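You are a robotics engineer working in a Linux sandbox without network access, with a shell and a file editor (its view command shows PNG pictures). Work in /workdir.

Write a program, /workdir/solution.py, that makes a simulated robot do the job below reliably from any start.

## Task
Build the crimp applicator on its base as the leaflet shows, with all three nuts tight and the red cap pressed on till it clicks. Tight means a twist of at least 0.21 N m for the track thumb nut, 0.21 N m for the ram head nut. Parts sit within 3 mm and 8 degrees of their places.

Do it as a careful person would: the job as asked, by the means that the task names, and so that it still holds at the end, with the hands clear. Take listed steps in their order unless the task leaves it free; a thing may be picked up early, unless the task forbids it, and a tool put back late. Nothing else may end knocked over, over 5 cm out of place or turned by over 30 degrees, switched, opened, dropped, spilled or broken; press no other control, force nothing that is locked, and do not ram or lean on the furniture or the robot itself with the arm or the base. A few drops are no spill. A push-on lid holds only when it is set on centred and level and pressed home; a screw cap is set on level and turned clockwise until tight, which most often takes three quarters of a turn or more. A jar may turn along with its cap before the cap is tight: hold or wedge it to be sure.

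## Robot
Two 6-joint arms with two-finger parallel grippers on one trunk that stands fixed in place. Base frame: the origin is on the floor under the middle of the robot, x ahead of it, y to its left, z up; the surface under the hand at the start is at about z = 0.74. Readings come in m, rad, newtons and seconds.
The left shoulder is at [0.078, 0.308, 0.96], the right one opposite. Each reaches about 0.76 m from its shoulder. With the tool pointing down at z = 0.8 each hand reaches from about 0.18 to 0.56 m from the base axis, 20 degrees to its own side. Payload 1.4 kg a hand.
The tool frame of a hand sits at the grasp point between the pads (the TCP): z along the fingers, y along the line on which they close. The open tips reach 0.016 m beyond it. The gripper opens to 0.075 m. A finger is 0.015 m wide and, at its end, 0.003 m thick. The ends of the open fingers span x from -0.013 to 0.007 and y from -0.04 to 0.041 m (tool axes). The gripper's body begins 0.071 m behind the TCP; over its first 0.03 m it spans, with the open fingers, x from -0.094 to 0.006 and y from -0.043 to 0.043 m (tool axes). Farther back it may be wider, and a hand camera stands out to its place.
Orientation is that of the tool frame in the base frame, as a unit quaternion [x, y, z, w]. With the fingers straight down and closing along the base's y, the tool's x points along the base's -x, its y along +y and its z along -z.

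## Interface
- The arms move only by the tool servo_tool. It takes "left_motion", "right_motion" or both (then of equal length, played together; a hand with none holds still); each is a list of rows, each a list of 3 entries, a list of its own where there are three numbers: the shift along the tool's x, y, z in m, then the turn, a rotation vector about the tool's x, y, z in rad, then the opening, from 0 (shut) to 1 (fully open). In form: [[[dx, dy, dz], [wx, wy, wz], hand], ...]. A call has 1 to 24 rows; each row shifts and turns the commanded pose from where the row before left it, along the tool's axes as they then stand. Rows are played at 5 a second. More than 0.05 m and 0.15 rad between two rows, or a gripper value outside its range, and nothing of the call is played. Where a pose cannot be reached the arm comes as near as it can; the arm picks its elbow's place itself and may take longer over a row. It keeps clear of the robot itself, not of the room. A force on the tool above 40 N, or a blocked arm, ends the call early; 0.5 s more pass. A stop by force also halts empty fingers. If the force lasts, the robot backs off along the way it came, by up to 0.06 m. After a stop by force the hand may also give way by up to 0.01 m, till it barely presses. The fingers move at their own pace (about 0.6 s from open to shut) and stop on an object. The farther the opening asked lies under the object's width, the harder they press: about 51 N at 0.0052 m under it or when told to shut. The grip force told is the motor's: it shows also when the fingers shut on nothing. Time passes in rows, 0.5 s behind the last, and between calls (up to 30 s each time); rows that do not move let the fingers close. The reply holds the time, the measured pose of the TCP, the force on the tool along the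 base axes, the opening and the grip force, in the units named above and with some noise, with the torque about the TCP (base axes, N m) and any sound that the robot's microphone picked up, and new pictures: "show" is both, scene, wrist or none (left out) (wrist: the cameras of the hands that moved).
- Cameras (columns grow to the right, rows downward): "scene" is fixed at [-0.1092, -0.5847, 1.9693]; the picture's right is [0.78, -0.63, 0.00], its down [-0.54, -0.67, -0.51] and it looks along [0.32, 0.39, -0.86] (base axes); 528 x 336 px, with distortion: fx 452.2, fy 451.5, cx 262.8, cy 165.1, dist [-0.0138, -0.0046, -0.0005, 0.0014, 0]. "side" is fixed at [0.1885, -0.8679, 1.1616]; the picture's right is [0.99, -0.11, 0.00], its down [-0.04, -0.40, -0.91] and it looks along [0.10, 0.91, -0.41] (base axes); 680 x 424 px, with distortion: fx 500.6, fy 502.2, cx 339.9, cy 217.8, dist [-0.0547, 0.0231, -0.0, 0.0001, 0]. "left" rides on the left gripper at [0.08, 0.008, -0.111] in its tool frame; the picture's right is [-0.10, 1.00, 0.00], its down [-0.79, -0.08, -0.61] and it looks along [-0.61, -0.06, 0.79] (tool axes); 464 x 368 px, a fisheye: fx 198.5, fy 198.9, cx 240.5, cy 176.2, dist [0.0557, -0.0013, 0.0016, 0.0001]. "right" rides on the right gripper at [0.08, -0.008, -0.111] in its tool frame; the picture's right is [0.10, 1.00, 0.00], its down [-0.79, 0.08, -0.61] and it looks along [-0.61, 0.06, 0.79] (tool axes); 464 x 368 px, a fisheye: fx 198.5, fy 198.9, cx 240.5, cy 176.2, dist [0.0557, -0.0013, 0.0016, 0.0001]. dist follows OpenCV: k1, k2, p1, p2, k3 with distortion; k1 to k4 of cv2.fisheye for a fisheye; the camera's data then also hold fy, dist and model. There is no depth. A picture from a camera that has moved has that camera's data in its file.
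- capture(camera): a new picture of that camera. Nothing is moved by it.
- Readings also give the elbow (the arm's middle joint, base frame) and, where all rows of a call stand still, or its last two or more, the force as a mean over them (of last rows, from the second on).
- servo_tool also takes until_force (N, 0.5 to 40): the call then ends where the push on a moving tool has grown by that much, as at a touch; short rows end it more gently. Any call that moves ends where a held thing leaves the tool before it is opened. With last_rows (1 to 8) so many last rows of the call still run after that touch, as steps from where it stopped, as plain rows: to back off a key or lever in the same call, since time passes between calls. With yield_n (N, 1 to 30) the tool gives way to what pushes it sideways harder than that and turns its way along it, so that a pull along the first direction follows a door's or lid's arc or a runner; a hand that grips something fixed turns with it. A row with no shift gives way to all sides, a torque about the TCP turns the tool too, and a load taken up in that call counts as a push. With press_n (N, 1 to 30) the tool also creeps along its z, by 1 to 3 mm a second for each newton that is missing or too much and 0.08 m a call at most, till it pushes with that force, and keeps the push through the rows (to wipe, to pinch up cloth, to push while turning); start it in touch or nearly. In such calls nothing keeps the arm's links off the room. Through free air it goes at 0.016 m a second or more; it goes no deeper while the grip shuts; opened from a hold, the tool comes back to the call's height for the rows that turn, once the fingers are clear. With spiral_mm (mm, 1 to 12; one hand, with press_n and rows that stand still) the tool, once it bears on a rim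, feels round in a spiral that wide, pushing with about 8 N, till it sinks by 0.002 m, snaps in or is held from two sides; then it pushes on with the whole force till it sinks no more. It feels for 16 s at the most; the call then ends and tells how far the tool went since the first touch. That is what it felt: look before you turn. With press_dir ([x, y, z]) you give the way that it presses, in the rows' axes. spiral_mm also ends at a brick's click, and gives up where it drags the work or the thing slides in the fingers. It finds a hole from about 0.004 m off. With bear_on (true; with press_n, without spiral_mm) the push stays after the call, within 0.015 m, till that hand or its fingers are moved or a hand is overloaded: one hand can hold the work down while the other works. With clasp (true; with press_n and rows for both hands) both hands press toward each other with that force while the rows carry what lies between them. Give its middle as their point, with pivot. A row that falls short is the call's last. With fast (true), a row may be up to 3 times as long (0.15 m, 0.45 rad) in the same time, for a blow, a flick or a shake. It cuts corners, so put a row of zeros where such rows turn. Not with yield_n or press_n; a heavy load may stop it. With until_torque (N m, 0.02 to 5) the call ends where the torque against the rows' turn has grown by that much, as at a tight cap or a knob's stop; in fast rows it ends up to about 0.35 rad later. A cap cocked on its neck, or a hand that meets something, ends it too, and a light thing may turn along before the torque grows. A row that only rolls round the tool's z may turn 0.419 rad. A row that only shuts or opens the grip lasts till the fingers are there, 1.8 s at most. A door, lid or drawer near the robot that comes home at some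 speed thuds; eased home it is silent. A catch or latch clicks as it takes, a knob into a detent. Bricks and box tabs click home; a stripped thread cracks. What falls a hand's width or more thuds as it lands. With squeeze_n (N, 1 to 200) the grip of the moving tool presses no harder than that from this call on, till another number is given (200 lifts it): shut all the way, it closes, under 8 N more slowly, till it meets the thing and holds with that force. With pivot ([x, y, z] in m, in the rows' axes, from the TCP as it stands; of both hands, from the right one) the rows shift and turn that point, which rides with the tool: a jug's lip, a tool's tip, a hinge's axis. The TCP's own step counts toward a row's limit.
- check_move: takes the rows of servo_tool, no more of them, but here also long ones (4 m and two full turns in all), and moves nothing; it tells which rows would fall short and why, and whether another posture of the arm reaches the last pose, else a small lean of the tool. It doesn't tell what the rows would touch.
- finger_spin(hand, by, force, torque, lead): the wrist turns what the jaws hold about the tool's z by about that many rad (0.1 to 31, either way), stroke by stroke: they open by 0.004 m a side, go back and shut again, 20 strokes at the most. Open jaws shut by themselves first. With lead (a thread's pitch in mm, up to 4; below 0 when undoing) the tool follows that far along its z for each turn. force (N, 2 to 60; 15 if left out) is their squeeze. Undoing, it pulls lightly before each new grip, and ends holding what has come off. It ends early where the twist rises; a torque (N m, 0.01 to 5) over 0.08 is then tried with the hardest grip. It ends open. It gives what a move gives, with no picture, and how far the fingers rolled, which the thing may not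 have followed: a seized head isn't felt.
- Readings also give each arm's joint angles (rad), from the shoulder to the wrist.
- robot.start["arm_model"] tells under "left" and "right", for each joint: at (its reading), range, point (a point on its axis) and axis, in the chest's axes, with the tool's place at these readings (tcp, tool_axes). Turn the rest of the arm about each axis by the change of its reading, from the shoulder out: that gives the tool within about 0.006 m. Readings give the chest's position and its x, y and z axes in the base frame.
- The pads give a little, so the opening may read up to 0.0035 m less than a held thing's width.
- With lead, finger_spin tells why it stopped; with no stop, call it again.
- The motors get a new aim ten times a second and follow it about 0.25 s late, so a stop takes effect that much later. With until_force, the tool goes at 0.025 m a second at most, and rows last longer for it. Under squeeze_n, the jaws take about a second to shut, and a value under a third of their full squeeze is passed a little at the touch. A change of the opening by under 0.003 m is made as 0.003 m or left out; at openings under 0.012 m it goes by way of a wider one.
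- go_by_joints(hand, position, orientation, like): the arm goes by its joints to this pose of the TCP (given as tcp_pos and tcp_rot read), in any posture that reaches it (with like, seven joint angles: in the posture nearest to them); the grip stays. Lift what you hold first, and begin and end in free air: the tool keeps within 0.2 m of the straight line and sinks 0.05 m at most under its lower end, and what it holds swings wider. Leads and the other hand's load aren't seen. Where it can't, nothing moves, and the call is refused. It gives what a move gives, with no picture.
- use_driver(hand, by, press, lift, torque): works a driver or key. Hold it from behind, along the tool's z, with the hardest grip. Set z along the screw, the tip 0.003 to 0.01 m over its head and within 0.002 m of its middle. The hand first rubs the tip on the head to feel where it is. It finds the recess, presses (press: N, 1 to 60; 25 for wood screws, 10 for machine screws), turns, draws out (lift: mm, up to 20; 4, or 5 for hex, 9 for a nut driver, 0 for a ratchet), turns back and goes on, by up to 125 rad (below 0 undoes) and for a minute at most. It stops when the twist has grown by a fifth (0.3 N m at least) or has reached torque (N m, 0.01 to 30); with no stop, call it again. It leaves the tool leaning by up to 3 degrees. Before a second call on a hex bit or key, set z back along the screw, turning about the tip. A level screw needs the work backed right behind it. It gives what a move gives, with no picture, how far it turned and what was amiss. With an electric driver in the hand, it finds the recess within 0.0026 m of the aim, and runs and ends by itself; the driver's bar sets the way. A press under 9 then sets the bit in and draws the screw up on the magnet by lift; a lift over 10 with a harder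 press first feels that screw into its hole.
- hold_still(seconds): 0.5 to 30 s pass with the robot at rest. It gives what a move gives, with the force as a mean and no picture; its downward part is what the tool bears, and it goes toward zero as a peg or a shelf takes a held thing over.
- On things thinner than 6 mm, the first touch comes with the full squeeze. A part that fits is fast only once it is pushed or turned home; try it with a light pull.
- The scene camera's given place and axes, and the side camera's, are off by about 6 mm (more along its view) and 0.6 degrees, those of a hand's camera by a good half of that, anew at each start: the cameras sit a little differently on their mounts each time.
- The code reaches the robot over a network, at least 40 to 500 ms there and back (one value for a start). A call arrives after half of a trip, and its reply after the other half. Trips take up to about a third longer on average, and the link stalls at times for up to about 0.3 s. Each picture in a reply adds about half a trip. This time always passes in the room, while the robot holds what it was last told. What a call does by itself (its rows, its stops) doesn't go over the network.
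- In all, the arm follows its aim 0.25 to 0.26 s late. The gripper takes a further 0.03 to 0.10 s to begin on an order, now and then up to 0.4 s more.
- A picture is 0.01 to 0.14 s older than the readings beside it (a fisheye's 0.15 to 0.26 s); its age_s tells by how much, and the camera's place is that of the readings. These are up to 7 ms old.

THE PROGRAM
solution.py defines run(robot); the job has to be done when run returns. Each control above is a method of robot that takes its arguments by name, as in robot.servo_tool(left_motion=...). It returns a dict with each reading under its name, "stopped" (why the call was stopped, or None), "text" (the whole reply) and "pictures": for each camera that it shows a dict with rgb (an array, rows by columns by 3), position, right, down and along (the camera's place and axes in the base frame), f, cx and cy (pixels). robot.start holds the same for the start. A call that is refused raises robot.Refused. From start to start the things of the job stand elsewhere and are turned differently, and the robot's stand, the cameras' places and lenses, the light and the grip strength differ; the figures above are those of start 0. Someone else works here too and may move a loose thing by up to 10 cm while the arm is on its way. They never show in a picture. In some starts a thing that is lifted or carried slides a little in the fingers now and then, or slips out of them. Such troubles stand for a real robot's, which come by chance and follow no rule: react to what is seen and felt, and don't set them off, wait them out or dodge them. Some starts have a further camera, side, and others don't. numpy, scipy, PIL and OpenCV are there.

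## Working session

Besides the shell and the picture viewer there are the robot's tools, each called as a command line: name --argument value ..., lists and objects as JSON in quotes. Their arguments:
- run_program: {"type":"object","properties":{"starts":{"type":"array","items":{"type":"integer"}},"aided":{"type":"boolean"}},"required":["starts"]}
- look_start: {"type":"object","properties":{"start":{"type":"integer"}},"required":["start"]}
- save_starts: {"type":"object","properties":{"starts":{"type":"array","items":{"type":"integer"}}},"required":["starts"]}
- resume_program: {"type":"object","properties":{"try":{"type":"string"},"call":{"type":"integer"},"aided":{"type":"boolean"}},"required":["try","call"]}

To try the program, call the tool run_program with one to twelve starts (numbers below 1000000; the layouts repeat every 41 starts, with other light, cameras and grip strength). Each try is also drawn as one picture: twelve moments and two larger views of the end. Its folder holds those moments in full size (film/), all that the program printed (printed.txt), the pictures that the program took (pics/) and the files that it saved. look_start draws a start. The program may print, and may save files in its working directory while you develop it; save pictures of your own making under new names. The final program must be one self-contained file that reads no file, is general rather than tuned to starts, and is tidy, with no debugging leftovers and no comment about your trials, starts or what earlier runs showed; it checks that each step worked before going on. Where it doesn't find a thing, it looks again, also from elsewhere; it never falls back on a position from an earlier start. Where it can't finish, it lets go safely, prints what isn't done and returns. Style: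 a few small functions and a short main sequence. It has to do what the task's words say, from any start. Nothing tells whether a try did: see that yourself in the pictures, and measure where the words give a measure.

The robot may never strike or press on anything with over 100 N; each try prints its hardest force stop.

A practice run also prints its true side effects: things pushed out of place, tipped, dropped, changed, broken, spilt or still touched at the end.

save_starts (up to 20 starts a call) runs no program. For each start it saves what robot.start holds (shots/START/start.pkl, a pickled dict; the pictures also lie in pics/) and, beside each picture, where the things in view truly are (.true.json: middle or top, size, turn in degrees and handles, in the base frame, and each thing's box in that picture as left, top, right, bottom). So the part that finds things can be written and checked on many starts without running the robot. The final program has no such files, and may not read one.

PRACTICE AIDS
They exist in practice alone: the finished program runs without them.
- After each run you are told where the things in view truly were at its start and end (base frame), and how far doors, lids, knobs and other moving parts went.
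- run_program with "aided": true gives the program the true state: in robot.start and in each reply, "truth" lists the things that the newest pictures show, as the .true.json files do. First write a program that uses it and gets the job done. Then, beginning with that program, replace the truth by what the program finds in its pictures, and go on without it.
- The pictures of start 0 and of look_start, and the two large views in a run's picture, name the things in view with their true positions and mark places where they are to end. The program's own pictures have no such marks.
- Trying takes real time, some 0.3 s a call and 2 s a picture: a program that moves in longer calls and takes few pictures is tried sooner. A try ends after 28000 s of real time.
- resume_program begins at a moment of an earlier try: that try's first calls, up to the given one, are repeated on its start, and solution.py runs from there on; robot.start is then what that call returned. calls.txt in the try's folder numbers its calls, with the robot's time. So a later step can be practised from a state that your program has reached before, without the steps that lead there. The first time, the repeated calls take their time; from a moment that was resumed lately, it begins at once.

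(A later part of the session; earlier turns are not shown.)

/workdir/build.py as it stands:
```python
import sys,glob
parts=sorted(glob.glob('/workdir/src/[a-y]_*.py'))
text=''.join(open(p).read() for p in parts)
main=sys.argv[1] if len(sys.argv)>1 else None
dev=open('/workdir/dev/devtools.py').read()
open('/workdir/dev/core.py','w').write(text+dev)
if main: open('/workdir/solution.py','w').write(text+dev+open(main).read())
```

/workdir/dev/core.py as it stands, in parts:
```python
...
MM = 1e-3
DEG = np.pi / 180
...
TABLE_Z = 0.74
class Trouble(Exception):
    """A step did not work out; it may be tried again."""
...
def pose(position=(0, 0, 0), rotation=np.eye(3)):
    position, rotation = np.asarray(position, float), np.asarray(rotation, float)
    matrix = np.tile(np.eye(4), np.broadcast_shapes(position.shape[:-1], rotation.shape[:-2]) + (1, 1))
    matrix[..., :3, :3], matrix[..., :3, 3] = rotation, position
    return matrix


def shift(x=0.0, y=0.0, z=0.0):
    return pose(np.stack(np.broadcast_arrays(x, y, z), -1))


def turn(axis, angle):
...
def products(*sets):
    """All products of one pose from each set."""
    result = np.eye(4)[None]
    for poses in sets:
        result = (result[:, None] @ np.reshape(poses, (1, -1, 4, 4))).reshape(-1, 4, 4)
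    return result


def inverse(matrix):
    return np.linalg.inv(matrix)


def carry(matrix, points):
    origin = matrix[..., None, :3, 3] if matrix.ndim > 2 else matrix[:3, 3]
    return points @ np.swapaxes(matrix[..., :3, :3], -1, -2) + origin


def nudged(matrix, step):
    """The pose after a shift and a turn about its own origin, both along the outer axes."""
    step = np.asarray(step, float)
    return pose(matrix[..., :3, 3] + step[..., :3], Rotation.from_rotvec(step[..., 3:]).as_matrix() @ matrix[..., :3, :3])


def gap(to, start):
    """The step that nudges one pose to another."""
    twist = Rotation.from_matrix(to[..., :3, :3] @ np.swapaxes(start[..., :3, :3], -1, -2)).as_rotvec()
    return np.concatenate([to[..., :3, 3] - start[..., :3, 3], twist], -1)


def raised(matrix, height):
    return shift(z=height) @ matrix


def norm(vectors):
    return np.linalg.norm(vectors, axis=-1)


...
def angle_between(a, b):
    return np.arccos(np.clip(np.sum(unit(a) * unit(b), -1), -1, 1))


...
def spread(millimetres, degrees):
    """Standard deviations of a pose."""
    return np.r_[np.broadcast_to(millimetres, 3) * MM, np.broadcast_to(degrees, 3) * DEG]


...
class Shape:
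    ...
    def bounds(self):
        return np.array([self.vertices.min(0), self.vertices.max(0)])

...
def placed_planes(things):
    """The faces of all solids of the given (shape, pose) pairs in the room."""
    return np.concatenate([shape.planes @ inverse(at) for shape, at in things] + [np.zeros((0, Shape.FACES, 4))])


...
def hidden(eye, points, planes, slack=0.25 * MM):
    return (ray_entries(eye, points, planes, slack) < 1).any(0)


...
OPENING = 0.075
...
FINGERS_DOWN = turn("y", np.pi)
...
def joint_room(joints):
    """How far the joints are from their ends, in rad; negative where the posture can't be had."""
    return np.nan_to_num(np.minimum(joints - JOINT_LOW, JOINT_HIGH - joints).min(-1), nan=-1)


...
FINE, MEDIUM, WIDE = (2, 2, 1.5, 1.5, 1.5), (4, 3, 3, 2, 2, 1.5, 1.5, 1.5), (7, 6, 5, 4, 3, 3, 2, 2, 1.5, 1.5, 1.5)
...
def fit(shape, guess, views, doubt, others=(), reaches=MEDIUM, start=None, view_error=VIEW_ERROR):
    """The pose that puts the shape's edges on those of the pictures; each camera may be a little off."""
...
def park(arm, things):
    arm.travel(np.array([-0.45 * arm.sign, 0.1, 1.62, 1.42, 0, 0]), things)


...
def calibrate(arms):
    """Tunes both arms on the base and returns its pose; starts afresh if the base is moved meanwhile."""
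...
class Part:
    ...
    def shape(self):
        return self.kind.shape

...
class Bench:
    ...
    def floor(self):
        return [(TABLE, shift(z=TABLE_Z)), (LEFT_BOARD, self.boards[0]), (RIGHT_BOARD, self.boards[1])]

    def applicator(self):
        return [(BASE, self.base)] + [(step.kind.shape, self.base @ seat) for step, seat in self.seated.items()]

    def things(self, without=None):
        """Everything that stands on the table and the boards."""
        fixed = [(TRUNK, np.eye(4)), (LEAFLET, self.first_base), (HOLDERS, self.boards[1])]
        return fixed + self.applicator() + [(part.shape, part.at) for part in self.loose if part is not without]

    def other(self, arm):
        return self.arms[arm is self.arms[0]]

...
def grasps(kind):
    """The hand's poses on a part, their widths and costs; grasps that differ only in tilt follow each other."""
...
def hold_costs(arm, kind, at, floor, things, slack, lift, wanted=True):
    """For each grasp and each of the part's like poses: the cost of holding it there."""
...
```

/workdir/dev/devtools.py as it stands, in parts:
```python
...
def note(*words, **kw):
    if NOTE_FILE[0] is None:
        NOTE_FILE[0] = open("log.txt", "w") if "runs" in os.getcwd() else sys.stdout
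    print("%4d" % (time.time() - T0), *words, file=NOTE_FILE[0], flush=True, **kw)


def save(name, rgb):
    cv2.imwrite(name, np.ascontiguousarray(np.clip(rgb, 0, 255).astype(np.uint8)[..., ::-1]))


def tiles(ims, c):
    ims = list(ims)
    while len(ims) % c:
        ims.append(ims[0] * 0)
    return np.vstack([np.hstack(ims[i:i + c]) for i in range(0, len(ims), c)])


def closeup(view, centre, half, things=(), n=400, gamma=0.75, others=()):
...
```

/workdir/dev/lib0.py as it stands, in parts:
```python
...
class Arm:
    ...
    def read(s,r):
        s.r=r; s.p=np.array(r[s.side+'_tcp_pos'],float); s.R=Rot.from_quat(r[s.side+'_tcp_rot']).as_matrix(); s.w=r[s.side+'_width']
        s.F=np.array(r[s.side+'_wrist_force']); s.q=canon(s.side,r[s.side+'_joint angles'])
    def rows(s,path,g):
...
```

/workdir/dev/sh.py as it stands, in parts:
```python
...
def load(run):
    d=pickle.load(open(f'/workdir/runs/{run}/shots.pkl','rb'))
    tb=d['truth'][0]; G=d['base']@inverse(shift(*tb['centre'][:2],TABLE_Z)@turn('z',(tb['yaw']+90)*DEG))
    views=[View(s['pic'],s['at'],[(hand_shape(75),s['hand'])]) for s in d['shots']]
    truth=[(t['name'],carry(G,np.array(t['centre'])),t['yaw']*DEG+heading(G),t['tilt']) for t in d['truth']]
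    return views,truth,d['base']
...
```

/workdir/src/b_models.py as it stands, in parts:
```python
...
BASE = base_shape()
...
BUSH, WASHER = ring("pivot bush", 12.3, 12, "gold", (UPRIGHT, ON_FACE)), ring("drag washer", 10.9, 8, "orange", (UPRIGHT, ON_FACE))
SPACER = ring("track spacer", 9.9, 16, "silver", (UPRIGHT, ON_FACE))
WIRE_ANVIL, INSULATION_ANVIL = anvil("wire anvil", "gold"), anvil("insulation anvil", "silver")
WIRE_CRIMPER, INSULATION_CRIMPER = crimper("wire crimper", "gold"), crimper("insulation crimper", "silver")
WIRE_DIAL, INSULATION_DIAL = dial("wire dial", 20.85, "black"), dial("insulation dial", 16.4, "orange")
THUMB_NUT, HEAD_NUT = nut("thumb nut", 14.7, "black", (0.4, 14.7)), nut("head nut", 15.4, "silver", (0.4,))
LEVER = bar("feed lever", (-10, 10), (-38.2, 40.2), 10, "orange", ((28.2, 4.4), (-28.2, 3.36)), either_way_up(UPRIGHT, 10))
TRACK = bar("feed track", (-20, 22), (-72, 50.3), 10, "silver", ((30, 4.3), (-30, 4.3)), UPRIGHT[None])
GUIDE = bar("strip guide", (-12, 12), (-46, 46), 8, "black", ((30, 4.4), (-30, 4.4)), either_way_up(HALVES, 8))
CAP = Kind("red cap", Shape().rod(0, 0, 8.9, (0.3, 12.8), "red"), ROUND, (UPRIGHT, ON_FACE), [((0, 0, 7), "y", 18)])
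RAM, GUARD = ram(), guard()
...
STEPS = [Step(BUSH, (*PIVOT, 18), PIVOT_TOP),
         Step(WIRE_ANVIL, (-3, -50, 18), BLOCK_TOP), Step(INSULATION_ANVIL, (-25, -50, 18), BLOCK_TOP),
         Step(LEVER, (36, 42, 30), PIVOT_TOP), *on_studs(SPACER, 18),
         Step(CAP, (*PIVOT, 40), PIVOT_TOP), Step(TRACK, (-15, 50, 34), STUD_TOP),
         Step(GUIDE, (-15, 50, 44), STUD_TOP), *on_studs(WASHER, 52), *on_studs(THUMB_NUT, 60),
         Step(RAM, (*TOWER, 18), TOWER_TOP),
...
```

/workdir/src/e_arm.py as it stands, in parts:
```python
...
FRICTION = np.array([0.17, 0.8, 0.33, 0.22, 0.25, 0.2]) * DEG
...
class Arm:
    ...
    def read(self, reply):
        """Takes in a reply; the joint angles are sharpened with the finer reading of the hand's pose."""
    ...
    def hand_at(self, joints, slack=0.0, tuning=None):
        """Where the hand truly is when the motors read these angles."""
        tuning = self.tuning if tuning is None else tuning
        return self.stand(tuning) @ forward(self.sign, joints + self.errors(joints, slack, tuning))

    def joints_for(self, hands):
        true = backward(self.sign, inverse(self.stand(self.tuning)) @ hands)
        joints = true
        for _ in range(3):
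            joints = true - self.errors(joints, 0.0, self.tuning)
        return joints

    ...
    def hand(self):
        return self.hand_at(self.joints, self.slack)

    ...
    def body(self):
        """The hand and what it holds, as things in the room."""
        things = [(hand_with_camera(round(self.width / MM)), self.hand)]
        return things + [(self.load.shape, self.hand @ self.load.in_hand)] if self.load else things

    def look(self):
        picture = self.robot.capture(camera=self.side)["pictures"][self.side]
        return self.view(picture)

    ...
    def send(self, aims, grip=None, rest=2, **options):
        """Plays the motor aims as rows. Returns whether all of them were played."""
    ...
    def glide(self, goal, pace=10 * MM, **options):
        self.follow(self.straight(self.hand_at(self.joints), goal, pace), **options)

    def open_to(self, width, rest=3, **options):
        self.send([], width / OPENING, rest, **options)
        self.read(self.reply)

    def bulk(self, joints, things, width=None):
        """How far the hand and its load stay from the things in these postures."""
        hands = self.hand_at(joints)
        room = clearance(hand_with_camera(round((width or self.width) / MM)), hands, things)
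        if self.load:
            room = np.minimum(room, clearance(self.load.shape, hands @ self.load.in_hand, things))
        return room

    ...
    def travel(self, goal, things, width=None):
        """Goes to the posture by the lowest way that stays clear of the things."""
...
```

```bash
cd /workdir; cat > src/j_looking.py <<'E'


# ---------------------------------------------------------------- taking a closer look

VANTAGES = products(turn("z", np.arange(-120, 121, 20) * DEG), turn("y", np.array([20, 0, -20, -35, -50]) * DEG), FINGERS_DOWN,
                    [shift(-x, 0, -z) for x in (0.015, 0.06) for z in (0.05, 0.08, 0.115, 0.16, 0.22)])


def vantage(arm, bench, target, eyes=(), without=None, size=15 * MM):
    """A posture from which the camera sees the target from near by, and from another side than the given eyes."""
    hands = pose(target) @ VANTAGES
    joints = arm.joints_for(hands)
    cameras = (hands @ arm.mount)[:, :3, 3]
    costs = norm(cameras - target) / 0.03 + 0.5 * norm(joints - arm.joints) + np.where(joint_room(joints) > 0.04, 0, np.inf)
    for eye in eyes:
        costs += 6 * np.cos(angle_between(cameras - target, eye - target)) ** 2
    points = target + size * np.array([(0, 0, 0), (0.7, 0, 0.5), (-0.7, 0, 0.5), (0, 0.7, 0.5), (0, -0.7, 0.5)])
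    obstacles = bench.obstacles(arm)
    screens = placed_planes(bench.things(without) + bench.other(arm).body()[:1])
    order = np.argsort(np.nan_to_num(costs, nan=np.inf))[:np.isfinite(costs).sum()]
    for number in order[:150]:
        costs[number] += 8 * hidden(cameras[number], points, screens).mean()
    order = order[:150][np.argsort(costs[order[:150]])]
    for batch in np.array_split(order, 10):
        clear = batch[(arm.bulk(joints[batch], obstacles) >= 14 * MM) & (arm.bulk(joints[batch], obstacles[-2:], limit=0.04) > 0.03)]
        if len(clear):
            return joints[clear[0]]
    raise Trouble(f"the {arm.side} camera can't get a view")


def look_at(arm, bench, target, eyes=(), without=None, size=15 * MM):
    arm.travel(vantage(arm, bench, target, eyes, without, size), bench.obstacles(arm))
    return arm.look()


def rebased(view, bench, others=()):
    """The view with its camera's pose corrected by the base in its picture; also how well the base showed."""
    found = fit(BASE, bench.base, [view], spread(1.5, 0.4), bench.applicator()[1:] + list(others), MEDIUM, view_error=spread(0.02, 0.01))
    return found
E
python - <<'E'
s=open('/workdir/src/e_arm.py').read()
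s=s.replace('''    def bulk(self, joints, things, width=None):''','''    def bulk(self, joints, things, width=None, limit=15 * MM):''')
s=s.replace('''round((width or self.width) / MM)), hands, things)''','''round((width or self.width) / MM)), hands, things, limit)''')
s=s.replace('''hands @ self.load.in_hand, things))''','''hands @ self.load.in_hand, things, limit))''')
open('/workdir/src/e_arm.py','w').write(s)
s=open('/workdir/dev/devtools.py').read()
s+='''

class Counted:
    def __init__(self, robot, first=0):
        self.robot, self.calls, self.start, self.Refused = robot, first, robot.start, robot.Refused

    def __getattr__(self, name):
        if name.startswith("__"):
            raise AttributeError(name)
        def call(**kw):
            self.calls += 1
            return getattr(self.robot, name)(**kw)
        return call


def checkpoint(name, bench):
    robot = bench.arms[0].robot
    state = dict(calls=robot.calls, arms=[{k: v for k, v in a.__dict__.items() if k not in ("robot", "reply", "load")} for a in bench.arms],
                 base=bench.base, first_base=bench.first_base, boards=bench.boards, loose=[(p.kind.name, p.at) for p in bench.loose],
                 seated={STEPS.index(s): at for s, at in bench.seated.items()})
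    pickle.dump(state, open(f"cp_{name}.pkl", "wb"))
    note("CHECKPOINT", name, robot.calls)


def restore(robot, path):
    state = pickle.load(open(path, "rb")) if isinstance(path, str) else path
    robot = Counted(robot, state["calls"])
    arms = []
    for d in state["arms"]:
        a = Arm.__new__(Arm); a.__dict__.update(d, robot=robot, load=None, reply=robot.start); arms.append(a)
    bench = Bench(arms, state["first_base"])
    kinds = {s.kind.name: s.kind for s in STEPS}
    bench.base, bench.boards = state["base"], state["boards"]
    bench.loose = [Part(kinds[n], at) for n, at in state["loose"]]
    bench.seated = {STEPS[i]: at for i, at in state["seated"].items()}
    return bench


def mmdeg(step):
    return np.r_[step[:3] / MM, step[3:] / DEG]
'''
open('/workdir/dev/devtools.py','w').write(s)
E
cat > dev/x3.py <<'E'


def seeds(bench, truth, extra):
    tb = truth[0]
    G = bench.base @ inverse(shift(*tb["centre"][:2], TABLE_Z) @ turn("z", (tb["yaw"] + 90) * DEG))
    kinds = {s.kind.name: s.kind for s in STEPS}
    for t in truth[1:]:
        k = kinds[t["name"]]
        tilt = extra.get((t["name"], t["tilt"]), np.zeros(3))
        at = G @ pose(t["centre"]) @ nudged(turn("z", (t["yaw"] + 90) * DEG), np.r_[0, 0, 0, tilt]) @ pose(-k.shape.bounds.mean(0))
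        bench.loose.append(Part(k, at))
    for k, p in extra["more"]:
        bench.loose.append(Part(k, bench.base @ pose(np.array(p) * MM)))


def level_spin(kind, at):
    if not kind.is_round:
        return at
    return at @ turn("z", np.arctan2(-at[2, 1], -at[2, 0]))


def plan_direct(bench, part, step):
    best = (np.inf,)
    holds, widths, own = grasps(part.kind)
    for arm in bench.arms:
        pick = hold_costs(arm, part.kind, part.at, bench.floor(), bench.things(part), 10 * MM, 40 * MM)
        put = hold_costs(arm, part.kind, raised(bench.base @ step.seat, 2 * MM), bench.floor(), bench.things(part), 5 * MM,
                         (step.entry - step.place[2] + 10) * MM, np.isfinite(pick.min(1)))
        costs = pick.min(1) + put.min(1) + own
        g = costs.argmin()
        if costs[g] < best[0]:
            best = costs[g], arm, g, pick[g].argmin(), put[g].argmin()
    if len(best) == 1:
        raise Trouble("no direct plan")
    return best


def settle(arm, goal, point, tolerance=0.4 * MM, tries=5, height=10 * MM):
    for n in range(tries):
        if n:
            arm.glide(raised(goal, height), rest=0)
        arm.glide(goal, pace=4 * MM)
        miss = carry(arm.hand, point) - carry(goal, point)
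        note("  settle", miss / MM, mmdeg(gap(arm.hand, goal))[3:])
        if norm(miss[:2]) < tolerance * (1 + 0.25 * n):
            break


def pick(bench, part, step, tag):
    part.at = level_spin(part.kind, part.at)
    cost, arm, g, m, m2 = plan_direct(bench, part, step)
    holds, widths, own = grasps(part.kind)
    note(part.kind.name, arm.side, "cost", cost, "pinch", g // 144, "depth", g // 48 % 3, "tilt", (g % 48 * 7.5 + 180) % 360 - 180)
    part.at = part.at @ part.kind.alike[m]
    park(bench.other(arm), bench.obstacles(bench.other(arm)))
    hover = part.at @ holds[g] @ shift(z=-0.032)
    if arm.width < 0.06:
        arm.open_to(OPENING)
    views = [look_at(arm, bench, part.centre, [(hover @ arm.mount)[:3, 3]], part)]
    arm.travel(arm.joints_for(hover), bench.obstacles(arm), max(widths[g] + 14 * MM, 0.04))
    views.append(arm.look())
    others = bench.things(part)
    rng = np.random.default_rng(0)
    doubt = spread(4, 4)
    found = max((fit(part.shape, part.at, views, doubt, others, WIDE, nudged(part.at, rng.normal(0, 1, 6) * doubt * (i > 0))) for i in range(8)), key=lambda f: f.support)
    note("  fit", found.support, found.count, mmdeg(gap(found.at, part.at)))
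    part.at = found.at
    IMS.extend(closeup(v, part.centre, 0.035, [(part.shape, part.at)], 240) for v in views)
    goal = part.at @ holds[g]
    arm.glide(goal @ shift(z=-0.024), grip=(widths[g] + 10 * MM) / OPENING)
    note("  pre", mmdeg(gap(arm.hand, goal @ shift(z=-0.024))))
    arm.glide(goal, pace=5 * MM)
    note("  at", mmdeg(gap(arm.hand, goal)), "width", arm.width / MM)
    arm.open_to(0, rest=4)
    note("  shut", mmdeg(gap(arm.hand, goal)), "width", arm.width / MM, widths[g] / MM, arm.reply[arm.side + "_grasp_force"])
    part.in_hand, part.width = inverse(arm.hand) @ part.at, widths[g]
    bench.loose.remove(part)
    arm.load = part
    view = arm.look()
    f = fit(part.shape, part.at, [view], spread(1.5, 3), others)
    note("  held fit", f.support, f.count, mmdeg(gap(inverse(arm.hand) @ f.at, inverse(holds[g]))), mmdeg(gap(part.in_hand, inverse(holds[g]))))
    IMS.append(closeup(view, part.centre, 0.035, [(part.shape, f.at)], 240))
    part.in_hand = inverse(holds[g])
    arm.glide(raised(arm.hand, 0.045), pace=8 * MM, free=False)
    return arm, m2


def measure(bench, arm, part):
    helper = bench.other(arm)
    at = arm.hand @ part.in_hand
    centre = carry(at, part.shape.bounds.mean(0))
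    own = arm.look()
    side = look_at(helper, bench, centre, [own.eye])
    for view, others in ((own, []), (side, arm.body())):
        f = fit(BASE, bench.base, [view], spread(2, 0.5), bench.applicator()[1:] + others, MEDIUM, view_error=spread(0.02, 0.01))
        note("  base", round(f.support, 2), f.count, mmdeg(gap(f.at, bench.base)))
        if view is own:
            seen = f.at
        else:
            view.at = seen @ inverse(f.at) @ view.at
    side.riders = side.riders + arm.body()[:1]
    rot = np.kron(np.eye(2), arm.hand[:3, :3])
    prior = rot @ np.diag(spread((2, 0.6, 2), (1.5, 4, 1.5)) ** -2.0) @ rot.T
    for views in ([own], [side], [own, side]):
        f = fit(part.shape, at, views, prior, [(BASE, seen)], view_error=spread(0.15, 0.05))
        note("  part", round(f.support, 2), f.count, mmdeg(gap(inverse(arm.hand) @ f.at, part.in_hand)))
    part.in_hand = inverse(arm.hand) @ f.at
    IMS.extend(closeup(v, centre, 0.035, [(part.shape, f.at), (BASE, seen)], 240) for v in (own, side))
    return seen


def put(bench, arm, part, step, m):
    spin = part.kind.alike[m]
    def hand_for(base, height):
        return base @ shift(z=(height - step.place[2]) * MM) @ step.seat @ spin @ inverse(part.in_hand)
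    def height(base):
        return (inverse(base) @ arm.hand @ part.in_hand @ inverse(spin))[2, 3] / MM
    arm.travel(arm.joints_for(hand_for(bench.base, step.entry + 22)), bench.obstacles(arm))
    arm.glide(hand_for(bench.base, step.entry + 10), pace=5 * MM)
    base = measure(bench, arm, part)
    point = (part.in_hand @ inverse(spin))[:3, 3]
    for attempt in range(6):
        settle(arm, hand_for(base, step.entry + 2), point)
        arm.glide(hand_for(base, step.entry - 7), pace=2 * MM, free=False)
        miss = carry(arm.hand, point) - carry(hand_for(base, step.entry), point)
        note("  down", miss / MM, "force", np.array(arm.reply[arm.side + "_wrist_force"]))
        if height(base) < step.entry - 3.5:
            break
        arm.glide(hand_for(base, step.entry + 12), pace=5 * MM, free=False)
    else:
        raise Trouble("no entry")
    arm.glide(hand_for(base, step.place[2] + 1), pace=5 * MM, free=False)
    note("  seat", mmdeg(gap(arm.hand, hand_for(base, step.place[2]))), "force", np.array(arm.reply[arm.side + "_wrist_force"]))
    arm.open_to(part.width + 6 * MM)
    arm.load = None
    arm.glide(arm.hand @ shift(z=-0.032), pace=8 * MM, free=False)
    bench.seated[step] = step.seat
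    view = arm.look()
    IMS.append(closeup(view, carry(base @ step.seat, part.shape.bounds.mean(0)), 0.035, [(part.shape, base @ step.seat)], 240))


IMS = []


def run(robot):
    robot = Counted(robot)
    arms = [Arm(robot, "left"), Arm(robot, "right")]
    bench = Bench(arms, calibrate(arms))
    seeds(bench, robot.start["truth"], {("track spacer", 32): (0, -32 * DEG, 0), ("feed track", 16): (0, -16 * DEG, 0), ("wire dial", 17): (-17 * DEG, 0, 0),
          "more": [(THUMB_NUT, (-20, 244, 8)), (THUMB_NUT, (-9, 160, 8)), (CAP, (143, 105, 0)), (HEAD_NUT, (-220, -405, 0)), (GUARD, (-87, -346, 10))]})
    checkpoint("start", bench)
    for i in (0, 2, 3, 4, 5):
        step = STEPS[i]
        try:
            part = [p for p in bench.loose if p.kind is step.kind][0]
            arm, m = pick(bench, part, step, i)
            put(bench, arm, part, step, m)
            checkpoint(str(i), bench)
        except Trouble as e:
            note("TROUBLE", e)
            if any(a.load for a in arms):
                break
        finally:
            if IMS:
                save("sheet.png", tiles(IMS, 6))
E
python build.py dev/x3.py
```

```text
(no output)
```

run_program --starts '[37]' --aided true

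```text
start 37: the program crashed; ended at 82 s after 49 calls; force stops 0; side effects: none; picture: runs/015_start37/film.png
truly, at the start (base frame, m): applicator base middle [0.485, 0.02, 0.778], turned -90.0 degrees; track spacer middle [0.335, 0.26, 0.756], turned -90.0 degrees; drag washer middle [0.397, 0.243, 0.752], turned 79.0 degrees; track spacer middle [0.291, 0.175, 0.752], turned -166.0 degrees; drag washer middle [0.359, 0.185, 0.752], turned -70.0 degrees; feed track middle [0.292, 0.355, 0.751], turned 90.0 degrees; strip guide middle [0.41, 0.355, 0.752], turned -90.0 degrees; pivot bush middle [0.532, 0.205, 0.754], turned 174.0 degrees; feed lever middle [0.504, 0.34, 0.753], turned 4.0 degrees; applicator ram middle [0.486, -0.175, 0.8], turned -90.0 degrees; wire anvil middle [0.321, -0.177, 0.761], turned -50.0 degrees; wire crimper middle [0.527, -0.265, 0.779], turned -90.0 degrees; insulation anvil middle [0.282, -0.282, 0.753], turned 137.0 degrees; insulation crimper middle [0.527, -0.335, 0.779], turned -90.0 degrees; wire dial middle [0.384, -0.122, 0.751], turned -105.0 degrees; insulation dial middle [0.408, -0.19, 0.753], turned 18.0 degrees
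truly, at the end (base frame, m): applicator base middle [0.485, 0.02, 0.778], turned -90.0 degrees; track spacer middle [0.335, 0.26, 0.756], turned -90.0 degrees; drag washer middle [0.397, 0.243, 0.752], turned 79.0 degrees; track spacer middle [0.291, 0.175, 0.752], turned -166.0 degrees; drag washer middle [0.359, 0.185, 0.752], turned -70.0 degrees; feed track middle [0.292, 0.355, 0.751], turned 90.0 degrees; strip guide middle [0.41, 0.355, 0.752], turned -90.0 degrees; pivot bush middle [0.532, 0.205, 0.754], turned 174.0 degrees; feed lever middle [0.504, 0.34, 0.753], turned 4.0 degrees; applicator ram middle [0.486, -0.175, 0.8], turned -90.0 degrees; wire anvil middle [0.321, -0.177, 0.761], turned -50.0 degrees; wire crimper middle [0.527, -0.265, 0.779], turned -90.0 degrees; insulation anvil middle [0.282, -0.282, 0.753], turned 137.0 degrees; insulation crimper middle [0.527, -0.335, 0.779], turned -90.0 degrees; wire dial middle [0.384, -0.122, 0.751], turned -105.0 degrees; insulation dial middle [0.408, -0.19, 0.753], turned 18.0 degrees
Traceback (most recent call last):
  File "solution.py", line 1350, in run
    seeds(bench, robot.start["truth"], {("track spacer", 32): (0, -32 * DEG, 0), ("feed track", 16): (0, -16 * DEG, 0), ("wire dial", 17): (-17 * DEG, 0, 0),
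    ~~~~~^^^^^^^^^^^^^^^^^^^^^^^^^^^^^^^^^^^^^^^^^^^^^^^^^^^^^^^^^^^^^^^^^^^^^^^^^^^^^^^^^^^^^^^^^^^^^^^^^^^^^^^^^^^^^^^^^^^^^^^^^^^^^^^^^^^^^^^^^^^^^^^^^^^^
  File "solution.py", line 1209, in seeds
    k = kinds[t["name"]]
        ~~~~~^^^^^^^^^^^
KeyError: 'applicator ram'
```

```bash
cd /workdir; sed -i 's/k = kinds\[t\["name"\]\]/k = kinds[t["name"].replace("applicator ", "")]/' dev/x3.py; python build.py dev/x3.py
```

```text
(no output)
```

run_program --starts '[37]' --aided true

```text
start 37: the program ran to its end; ended at 239 s after 126 calls; force stops 0; side effects: ap spacer0 is still touched; picture: runs/016_start37/film.png
truly, at the start (base frame, m): applicator base middle [0.485, 0.02, 0.778], turned -90.0 degrees; track spacer middle [0.335, 0.26, 0.756], turned -90.0 degrees; drag washer middle [0.397, 0.243, 0.752], turned 79.0 degrees; track spacer middle [0.291, 0.175, 0.752], turned -166.0 degrees; drag washer middle [0.359, 0.185, 0.752], turned -70.0 degrees; feed track middle [0.292, 0.355, 0.751], turned 90.0 degrees; strip guide middle [0.41, 0.355, 0.752], turned -90.0 degrees; pivot bush middle [0.532, 0.205, 0.754], turned 174.0 degrees; feed lever middle [0.504, 0.34, 0.753], turned 4.0 degrees; applicator ram middle [0.486, -0.175, 0.8], turned -90.0 degrees; wire anvil middle [0.321, -0.177, 0.761], turned -50.0 degrees; wire crimper middle [0.527, -0.265, 0.779], turned -90.0 degrees; insulation anvil middle [0.282, -0.282, 0.753], turned 137.0 degrees; insulation crimper middle [0.527, -0.335, 0.779], turned -90.0 degrees; wire dial middle [0.384, -0.122, 0.751], turned -105.0 degrees; insulation dial middle [0.408, -0.19, 0.753], turned 18.0 degrees
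truly, at the end (base frame, m): applicator base middle [0.485, 0.02, 0.778], turned -90.0 degrees; track spacer middle [0.471, 0.101, 0.828], turned -1.0 degrees; drag washer middle [0.397, 0.243, 0.752], turned 79.0 degrees; track spacer middle [0.291, 0.175, 0.752], turned -166.0 degrees; drag washer middle [0.359, 0.185, 0.752], turned -70.0 degrees; feed track middle [0.292, 0.355, 0.751], turned 90.0 degrees; strip guide middle [0.41, 0.355, 0.752], turned -90.0 degrees; pivot bush middle [0.521, 0.09, 0.764], turned 166.0 degrees; feed lever middle [0.521, 0.062, 0.775], turned -90.0 degrees; applicator ram middle [0.486, -0.175, 0.8], turned -90.0 degrees; wire anvil middle [0.321, -0.177, 0.761], turned -50.0 degrees; wire crimper middle [0.527, -0.265, 0.779], turned -90.0 degrees; insulation anvil middle [0.282, -0.282, 0.753], turned 137.0 degrees; insulation crimper middle [0.527, -0.335, 0.779], turned -90.0 degrees; wire dial middle [0.384, -0.122, 0.751], turned -105.0 degrees; insulation dial middle [0.408, -0.19, 0.753], turned 18.0 degrees
```

```bash
cd /workdir; sed -n '/CHECKPOINT start/,$p' runs/016_start37/log.txt
```

```text
  35 CHECKPOINT start 49
  37 pivot bush left cost 2.2369462689395965 pinch 0 depth 1 tilt -180.0
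  42   fit 0.6394007684626026 170 [-0.71 -0.2  -0.27 -1.78 -0.38 -0.17]
  43   pre [-0.75 -1.73 -1.82  0.15  0.31 -0.32]
  45   at [-0.38 -0.27 -0.07  0.12  0.19  0.04] width 35.1
  46   shut [-0.59 -0.15 -0.49  0.11  0.2   0.05] width 23.900000000000002 24.6 55.8
  47   held fit 0.5798985839588975 58 [-0.14 -0.   -1.2   1.26 -4.24  0.05] [-0.21 -0.59 -0.5   0.22  0.08  0.06]
  54   base 0.41 304 [ 0.41 -1.81  0.3  -0.19 -0.07  0.21]
  54   base 0.45 613 [-1.92  0.85 -1.8  -0.19  0.22  0.41]
  54   part 0.58 57 [-0.04  0.04 -1.38  0.26 -3.79  0.01]
  54   part 0.43 57 [ 0.3  -0.18 -2.03 -0.03  2.42  0.  ]
  54   part 0.51 112 [ 0.68  0.   -2.5   0.07 -2.86  0.  ]
  55   settle [ 2.17 -1.64  3.04] [ 0.11 -0.68  0.06]
  56   settle [ 1.28 -0.49  1.95] [-0.13 -0.4   0.17]
  57   settle [ 0.03 -0.47  0.12] [0.03 0.2  0.04]
  58   down [ 0.8  -1.74  1.2 ] force [ 2.1 -0.6  3.6]
  60   settle [ 0.06 -0.68  0.96] [-0.17 -0.25 -0.02]
  61   settle [ 2.31 -1.36  2.64] [-0.18 -0.33 -0.01]
  63   settle [ 0.69 -0.54 -0.05] [-0.11 -0.23 -0.  ]
  64   settle [ 0.48 -0.89  3.6 ] [-0.1  -0.23 -0.04]
  65   settle [ 0.93 -1.42  1.96] [-0.21 -0.39 -0.05]
  66   down [-0.18  0.36 -8.52] force [-0.5 -0.4 -0.1]
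  67   seat [-0.09 -0.68  2.36 -0.01 -0.19 -0.1 ] force [ 0.6 -0.2  0. ]
  69 CHECKPOINT 0 86
  69 insulation anvil right cost 2.7213067868755885 pinch 0 depth 1 tilt 0.0
  71 TROUBLE the right arm finds no clear way
  71 feed lever left cost 2.433145531177746 pinch 0 depth 0 tilt 165.0
  76   fit 0.6603820202803403 212 [-1.57 -0.6   0.24  0.43  0.27 -0.16]
  77   pre [ 1.77  0.79  1.59 -0.29 -0.57 -0.1 ]
  78   at [-2.2   0.3  -0.5  -0.17  0.55 -0.14] width 29.9
  79   shut [-1.48  0.22 -0.53 -0.1   0.38 -0.18] width 19.2 20.0 56.1
  80   held fit 0.7305131282126153 86 [-2.88 -0.06  0.6  -0.26 -1.08 -0.2 ] [-1.62 -0.23 -0.16 -0.13 -0.38 -0.15]
  87   base 0.41 381 [ 0.95 -1.75 -0.07 -0.16 -0.15  0.2 ]
  87   base 0.5 365 [-2.55  3.07  2.53 -0.2  -0.08  0.14]
  87   part 0.69 87 [-1.81  0.04 -1.24 -0.37 -0.37 -0.  ]
  87   part 0.54 90 [-0.29 -0.2   0.39  0.21 -0.66  0.17]
  87   part 0.6 175 [-2.27 -0.16 -0.48 -0.14 -0.72  0.05]
  88   settle [ 0.16  0.64 -2.35] [ 0.03 -0.04 -0.07]
  89   settle [0.32 0.2  1.17] [-0.07 -0.02  0.06]
  90   down [ 0.49  0.43 -6.29] force [-0.1 -0.8 -1. ]
  91   seat [ 0.64 -0.03  3.3  -0.04  0.02  0.04] force [-0.3  0.  -0.2]
  93 CHECKPOINT 3 111
  97 track spacer left cost 1.033593187232856 pinch 0 depth 1 tilt 0.0
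 103   fit 0.5289121432140159 151 [-1.57  0.76 -0.41  1.16 -1.04 -0.01]
 104   pre [ 1.96  0.28  1.22  0.12  0.01 -0.23]
 104   at [ 0.79 -0.26  0.72 -0.09 -0.33  0.21] width 29.6
 105   shut [ 0.67 -0.27  0.64 -0.14 -0.28  0.17] width 18.7 19.8 55.8
 106   held fit 0.5086655281102166 48 [ 0.52  0.1  -0.33  0.02 -0.85  0.18] [ 0.83 -0.16  0.63  0.03  0.31  0.18]
 111 TROUBLE the right arm finds no clear way
```

View /workdir/runs/016_start37/sheet.png

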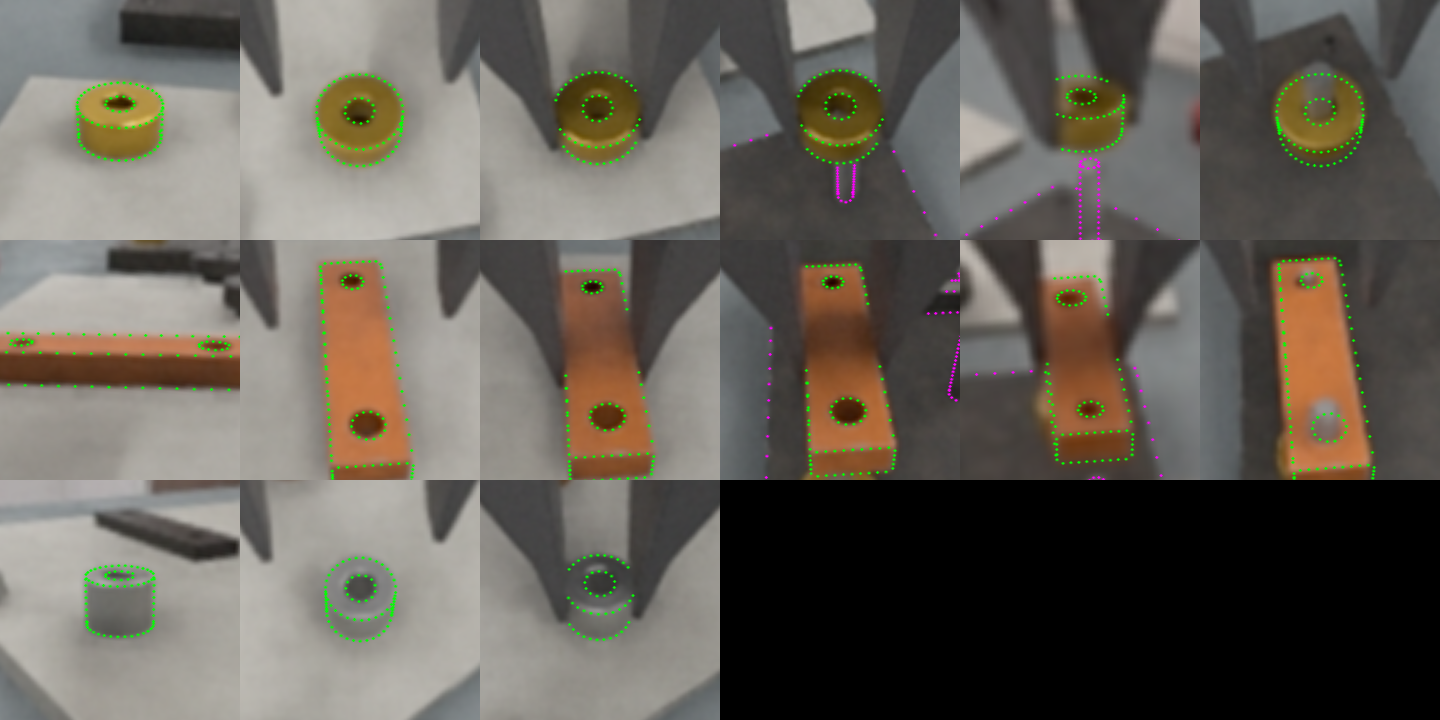

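```bash
cd /workdir; grep -n "def run" -A60 runs/010_start11/solution.py | head -90; head -c 1500 runs/010_start11/printed.txt
```

```text
4:def run(robot):
5-    R=Arm(robot,'right'); L=Arm(robot,'left'); R.verbose=L.verbose=False
6-    B=np.array(robot.start['truth'][0]['centre']); B[2]=0.74
7-    def radial(a,name,d,yaw,tilt=0):
8-        az=np.degrees(np.arctan2(B[1]+d[1]+0.3*SG[a.side],B[0]+d[0]-0.06))
9-        for t in range(tilt,tilt+45,5):
10-            Rr=rz(az)@ry(-t)@rz(yaw-az)@DOWN
11-            if ik(a.side,B+d,Rr) is not None: break
12-        if a.jmove(B+d,Rr,tail=2): a.pic(name)
13-    for a in (R,L):
14-        sg=SG[a.side]
15-        a.jmove([0.33,-0.33*sg,0.97],rz(20*sg)@ry(-50)@DOWN)
16-        for g in (1,0.66,0.33,0.12,0,1):
17-            a.move(g=g,tail=4); a.pic('own')
18-    L.jmove([0.36,0.12,0.92],rz(-90)@ry(-45)@DOWN); 
19-    for g in (1,0.0):
20-      for yaw in (-60,-20,20,60,90,120,150):
21-        R.jmove([0.34,-0.02,0.87],rz(yaw)@DOWN,g=g,tail=3); R.pic('other','left'); R.log[-1]['lq']=L.q; R.pic('otherside','side')
22-    R.jmove([0.33,-0.25,0.95],DOWN,g=1); L.jmove([0.33,0.25,0.95],DOWN)
23-    for a in (R,L):
24-        sg=SG[a.side]
25-        for y in (-0.045,0.045):
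26-            for yaw in (-60,0,60,120): radial(a,'base',[0.0,y,0.11],yaw*sg)
27-        radial(a,'base',[-0.03,-0.045*sg,0.1],0,40)
28-        radial(a,'base',[-0.05,-0.1*sg,0.2],0,0)
29-        if a is R:
30-            for d in ([-0.03,-0.2,0.11],[0.03,-0.3,0.1],[-0.05,-0.33,0.1],[-0.15,-0.2,0.07],[-0.13,-0.33,0.07]):
31-                for yaw,t in ((-80,0),(0,25),(80,0)): radial(R,'rmat',d,yaw,t)
32-        else:
33-            for d in ([-0.08,0.2,0.05],[-0.13,0.3,0.05],[0.02,0.22,0.05],[-0.02,0.33,0.05]):
34-                for yaw,t in ((-70,0),(0,25),(70,0)): radial(L,'lmat',d,yaw,t)
35-        radial(a,'up',[-0.1,-0.35*sg,0.22],0,0)
36-    pickle.dump(R.log+L.log,open('log.pkl','wb'))
STOP None ['right hand out of reach, approached as far as the arm can: row 3 (row 3: the arm would meet the other arm; short by 0.0 m and 0.087 rad)']
STOP None ['right hand out of reach, approached as far as the arm can: row 1 (row 1: the arm would meet the other arm; short by 0.001 m and 0.14 rad)']
STOP None ['right hand out of reach, approached as far as the arm can: row 1 (row 1: the arm would meet the other arm; short by 0.001 m and 0.14 rad)']
STOP None ['right hand out of reach, approached as far as the arm can: row 1 (row 1: the arm would meet the other arm; short by 0.001 m and 0.14 rad)']
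STOP None ['right hand out of reach, approached as far as the arm can: row 15 (row 15: joint 6 at its end (1 is at the shoulder); short by 0.002 m and 0.105 rad)']
STOP None ['right hand out of reach, approached as far as the arm can: row 1 (row 1: the arm would meet the other arm; short by 0.001 m and 0.14 rad)']
STOP None ['right hand out of reach, approached as far as the arm can: row 1 (row 1: the arm would meet the other arm; short by 0.002 m and 0.14 rad)']
STOP None ['right hand out of reach, approached as far as the arm can: row 1 (row 1: the arm would meet the other arm; short by 0.001 m and 0.14 rad)']
STOP None ['right hand out of reach, approached as far as the arm can: row 1 (row 1: the arm would meet the other arm; short by 0.001 m and 0.14 rad)']
STOP None ['right hand out of reach, approached as far as the arm can: row 1 (row 1: the arm would meet the other arm; sh
```

```bash
cd /workdir; cat > dev/x4.py <<'E'


def run(robot):
    bench = restore(robot, "/workdir/runs/016_start37/cp_start.pkl")
    arm = bench.arms[0]
    rng = np.random.default_rng(0)
    centre = bench.base @ shift(0.02, 0.07, 0.11) @ turn("z", -0.9) @ FINGERS_DOWN
    arm.travel(arm.joints_for(centre), bench.obstacles(arm))
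    data = {}
    def trial(name, maker):
        errs = []
        for n in range(10):
            goal = pose(rng.normal(0, 3 * MM, 3)) @ centre
            q = arm.joints_for(goal)
            aims, rest = maker(goal, q)
            arm.send(aims, rest=rest)
            arm.read(arm.reply)
            errs.append(np.r_[(arm.joints - q) / DEG, gap(arm.hand_at(arm.joints), goal)[:3] / MM])
        errs = np.array(errs)
        data[name] = errs
        note("%-12s" % name, "mean", errs.mean(0), "sd", errs.std(0))
    def line(goal, heights):
        return arm.joints_for(np.array([raised(goal, h * MM) for h in heights]))
    trial("10mm 3", lambda g, q: (line(g, [10, 10, 6.6, 3.3, 0]), 2))
    trial("10mm 1", lambda g, q: (line(g, [10, 10, 0]), 2))
    trial("25mm 5", lambda g, q: (line(g, [25, 25, 20, 15, 10, 5, 0]), 2))
    trial("25 ease", lambda g, q: (line(g, [25, 25, 18, 12, 8, 5, 3, 2, 1.2, 0.6, 0.3, 0]), 2))
    def dither(amps, hold=1):
        return lambda g, q: (np.vstack([line(g, [10, 10]), q + np.repeat(np.array(amps) * (-1.0) ** np.arange(len(amps)), hold)[:, None] * FRICTION, q]), 1)
    trial("dither1", dither(np.linspace(2.5, 0.6, 18)))
    trial("dither2", dither(np.linspace(2.0, 0.6, 10), 2))
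    trial("dither3", dither(np.linspace(3.5, 1.0, 10)))
    w = np.array([1, 1, -1, 1, 1, 1])
    trial("joint ramp", lambda g, q: (q - np.array([4, 4, 3, 2, 1.3, .7, .2, -.2, -.5, -.75, -.9, -1])[:, None] * w * FRICTION, 2))
    trial("joint step", lambda g, q: (q - np.array([4, 4, 4, -1])[:, None] * w * FRICTION, 2))
    pickle.dump(data, open("d.pkl", "wb"))
E
python build.py dev/x4.py
```

```text
(no output)
```

resume_program --try "016_start37" --call 49 --aided true

```text
start 37: the program crashed; ended at 81 s after 0 calls; force stops 0; side effects: none; picture: runs/017_start37/film.png
truly, at the start (base frame, m): applicator base middle [0.485, 0.02, 0.778], turned -90.0 degrees; track spacer middle [0.335, 0.26, 0.756], turned -90.0 degrees; drag washer middle [0.397, 0.243, 0.752], turned 79.0 degrees; track spacer middle [0.291, 0.175, 0.752], turned -166.0 degrees; drag washer middle [0.359, 0.185, 0.752], turned -70.0 degrees; feed track middle [0.292, 0.355, 0.751], turned 90.0 degrees; strip guide middle [0.41, 0.355, 0.752], turned -90.0 degrees; pivot bush middle [0.532, 0.205, 0.754], turned 174.0 degrees; feed lever middle [0.504, 0.34, 0.753], turned 4.0 degrees; applicator ram middle [0.486, -0.175, 0.8], turned -90.0 degrees; wire anvil middle [0.321, -0.177, 0.761], turned -50.0 degrees; wire crimper middle [0.527, -0.265, 0.779], turned -90.0 degrees; insulation anvil middle [0.282, -0.282, 0.753], turned 137.0 degrees; insulation crimper middle [0.527, -0.335, 0.779], turned -90.0 degrees; wire dial middle [0.384, -0.122, 0.751], turned -105.0 degrees; insulation dial middle [0.408, -0.19, 0.753], turned 18.0 degrees
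truly, at the end (base frame, m): applicator base middle [0.485, 0.02, 0.778], turned -90.0 degrees; track spacer middle [0.335, 0.26, 0.756], turned -90.0 degrees; drag washer middle [0.397, 0.243, 0.752], turned 79.0 degrees; track spacer middle [0.291, 0.175, 0.752], turned -166.0 degrees; drag washer middle [0.359, 0.185, 0.752], turned -70.0 degrees; feed track middle [0.292, 0.355, 0.751], turned 90.0 degrees; strip guide middle [0.41, 0.355, 0.752], turned -90.0 degrees; pivot bush middle [0.532, 0.205, 0.754], turned 174.0 degrees; feed lever middle [0.504, 0.34, 0.753], turned 4.0 degrees; applicator ram middle [0.486, -0.175, 0.8], turned -90.0 degrees; wire anvil middle [0.321, -0.177, 0.761], turned -50.0 degrees; wire crimper middle [0.527, -0.265, 0.779], turned -90.0 degrees; insulation anvil middle [0.282, -0.282, 0.753], turned 137.0 degrees; insulation crimper middle [0.527, -0.335, 0.779], turned -90.0 degrees; wire dial middle [0.384, -0.122, 0.751], turned -105.0 degrees; insulation dial middle [0.408, -0.19, 0.753], turned 18.0 degrees
  r = _umath_linalg.det(a, signature=signature)
Traceback (most recent call last):
  File "solution.py", line 1209, in run
    arm.travel(arm.joints_for(centre), bench.obstacles(arm))
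    ~~~~~~~~~~^^^^^^^^^^^^^^^^^^^^^^^^^^^^^^^^^^^^^^^^^^^^^^
  File "solution.py", line 798, in travel
    legs = [self.between(a, b, 12 * MM) for a, b in zip(stops, stops[1:])]
            ~~~~~~~~~~~~^^^^^^^^^^^^^^^
  File "solution.py", line 780, in between
    steps = gap(hands[1:], hands[:-1])
  File "solution.py", line 69, in gap
    twist = Rotation.from_matrix(to[..., :3, :3] @ np.swapaxes(start[..., :3, :3], -1, -2)).as_rotvec()
            ~~~~~~~~~~~~~~~~~~~~^^^^^^^^^^^^^^^^^^^^^^^^^^^^^^^^^^^^^^^^^^^^^^^^^^^^^^^^^^^
  File "scipy/spatial/transform/_rotation.pyx", line 1159, in scipy.spatial.transform._rotation.Rotation.from_matrix
numpy.linalg.LinAlgError: SVD did not converge
```

```bash
cd /workdir; ls runs | tail -2; cat runs/017*/log.txt
```

```text
016_start37
017_start37cat: 'runs/017*/log.txt': No such file or directory
```

```bash
cd /workdir; sed -i 's/centre = bench.base @ shift(0.02, 0.07, 0.11) @ turn("z", -0.9) @ FINGERS_DOWN/centre = bench.base @ shift(-0.015, 0.08, 0.10) @ turn("z", -0.9) @ turn("y", -0.15) @ FINGERS_DOWN/' dev/x4.py; python build.py dev/x4.py; cd dev; python - <<'E'
from core import *
class R: start={}; Refused=Exception
b=restore(R,'/workdir/runs/016_start37/cp_start.pkl'); a=b.arms[0]
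c=b.base @ shift(-0.015, 0.08, 0.10) @ turn("z", -0.9) @ turn("y", -0.15) @ FINGERS_DOWN
print(a.joints_for(c), a.joints_for(raised(c,0.035)), a.bulk(a.joints_for(c)[None],b.obstacles(a)))
E
```

```text
[-0.48  0.89  1.1   1.06  0.01  0.41] [-0.48  0.87  1.    1.18  0.01  0.41] [0.01]
```

resume_program --try "016_start37" --call 49 --aided true

```text
start 37: the program ran to its end; ended at 395 s after 91 calls; force stops 0; side effects: none; picture: runs/018_start37/film.png
truly, at the start (base frame, m): applicator base middle [0.485, 0.02, 0.778], turned -90.0 degrees; track spacer middle [0.335, 0.26, 0.756], turned -90.0 degrees; drag washer middle [0.397, 0.243, 0.752], turned 79.0 degrees; track spacer middle [0.291, 0.175, 0.752], turned -166.0 degrees; drag washer middle [0.359, 0.185, 0.752], turned -70.0 degrees; feed track middle [0.292, 0.355, 0.751], turned 90.0 degrees; strip guide middle [0.41, 0.355, 0.752], turned -90.0 degrees; pivot bush middle [0.532, 0.205, 0.754], turned 174.0 degrees; feed lever middle [0.504, 0.34, 0.753], turned 4.0 degrees; applicator ram middle [0.486, -0.175, 0.8], turned -90.0 degrees; wire anvil middle [0.321, -0.177, 0.761], turned -50.0 degrees; wire crimper middle [0.527, -0.265, 0.779], turned -90.0 degrees; insulation anvil middle [0.282, -0.282, 0.753], turned 137.0 degrees; insulation crimper middle [0.527, -0.335, 0.779], turned -90.0 degrees; wire dial middle [0.384, -0.122, 0.751], turned -105.0 degrees; insulation dial middle [0.408, -0.19, 0.753], turned 18.0 degrees
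truly, at the end (base frame, m): applicator base middle [0.485, 0.02, 0.778], turned -90.0 degrees; track spacer middle [0.335, 0.26, 0.756], turned -90.0 degrees; drag washer middle [0.397, 0.243, 0.752], turned 79.0 degrees; track spacer middle [0.291, 0.175, 0.752], turned -166.0 degrees; drag washer middle [0.359, 0.185, 0.752], turned -70.0 degrees; feed track middle [0.292, 0.355, 0.751], turned 90.0 degrees; strip guide middle [0.41, 0.355, 0.752], turned -90.0 degrees; pivot bush middle [0.532, 0.205, 0.754], turned 174.0 degrees; feed lever middle [0.504, 0.34, 0.753], turned 4.0 degrees; applicator ram middle [0.486, -0.175, 0.8], turned -90.0 degrees; wire anvil middle [0.321, -0.177, 0.761], turned -50.0 degrees; wire crimper middle [0.527, -0.265, 0.779], turned -90.0 degrees; insulation anvil middle [0.282, -0.282, 0.753], turned 137.0 degrees; insulation crimper middle [0.527, -0.335, 0.779], turned -90.0 degrees; wire dial middle [0.384, -0.122, 0.751], turned -105.0 degrees; insulation dial middle [0.408, -0.19, 0.753], turned 18.0 degrees
```

```bash
cd /workdir; cat $(ls -d runs/* | tail -1)/log.txt
```

```text
   9 10mm 3       mean [-0.04 -0.38  0.12 -0.17  0.1   0.07  0.49 -0.98  2.46] sd [0.15 0.51 0.19 0.15 0.05 0.18 0.86 1.47 3.84]
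  15 10mm 1       mean [-0.07  0.04  0.01 -0.24  0.08 -0.03  0.38 -1.14 -0.37] sd [0.17 0.56 0.3  0.21 0.04 0.18 1.17 1.43 4.3 ]
  24 25mm 5       mean [-0.11 -0.35  0.28 -0.24  0.09 -0.06 -0.33 -1.2   1.52] sd [0.13 0.48 0.29 0.19 0.05 0.17 0.68 1.22 3.39]
  34 25 ease      mean [ 0.04 -0.6   0.9  -0.57  0.1   0.11 -0.68  0.48  0.85] sd [0.11 0.41 0.27 0.18 0.03 0.16 0.84 0.92 2.97]
  51 dither1      mean [ 0.2   0.01  1.01 -0.78  0.04  0.26 -0.76  2.33 -4.41] sd [0.07 0.14 0.2  0.19 0.07 0.12 0.56 0.58 1.07]
  68 dither2      mean [ 0.15 -0.08  1.16 -0.83  0.01  0.32 -1.14  2.32 -4.33] sd [0.07 0.16 0.28 0.27 0.07 0.13 0.9  0.7  1.01]
  81 dither3      mean [ 0.11 -0.08  1.14 -0.78  0.02  0.24 -1.41  1.92 -4.2 ] sd [0.12 0.16 0.3  0.23 0.05 0.09 0.96 1.09 1.22]
  90 joint ramp   mean [ 0.09 -0.12  1.14 -0.73  0.09  0.09 -1.84  1.66 -3.91] sd [0.05 0.22 0.36 0.31 0.07 0.1  0.65 0.52 1.06]
  96 joint step   mean [ 0.07 -0.59  1.83 -1.22  0.08  0.12 -2.25  1.76 -3.23] sd [0.07 0.2  0.42 0.31 0.05 0.16 0.73 0.67 1.56]
```

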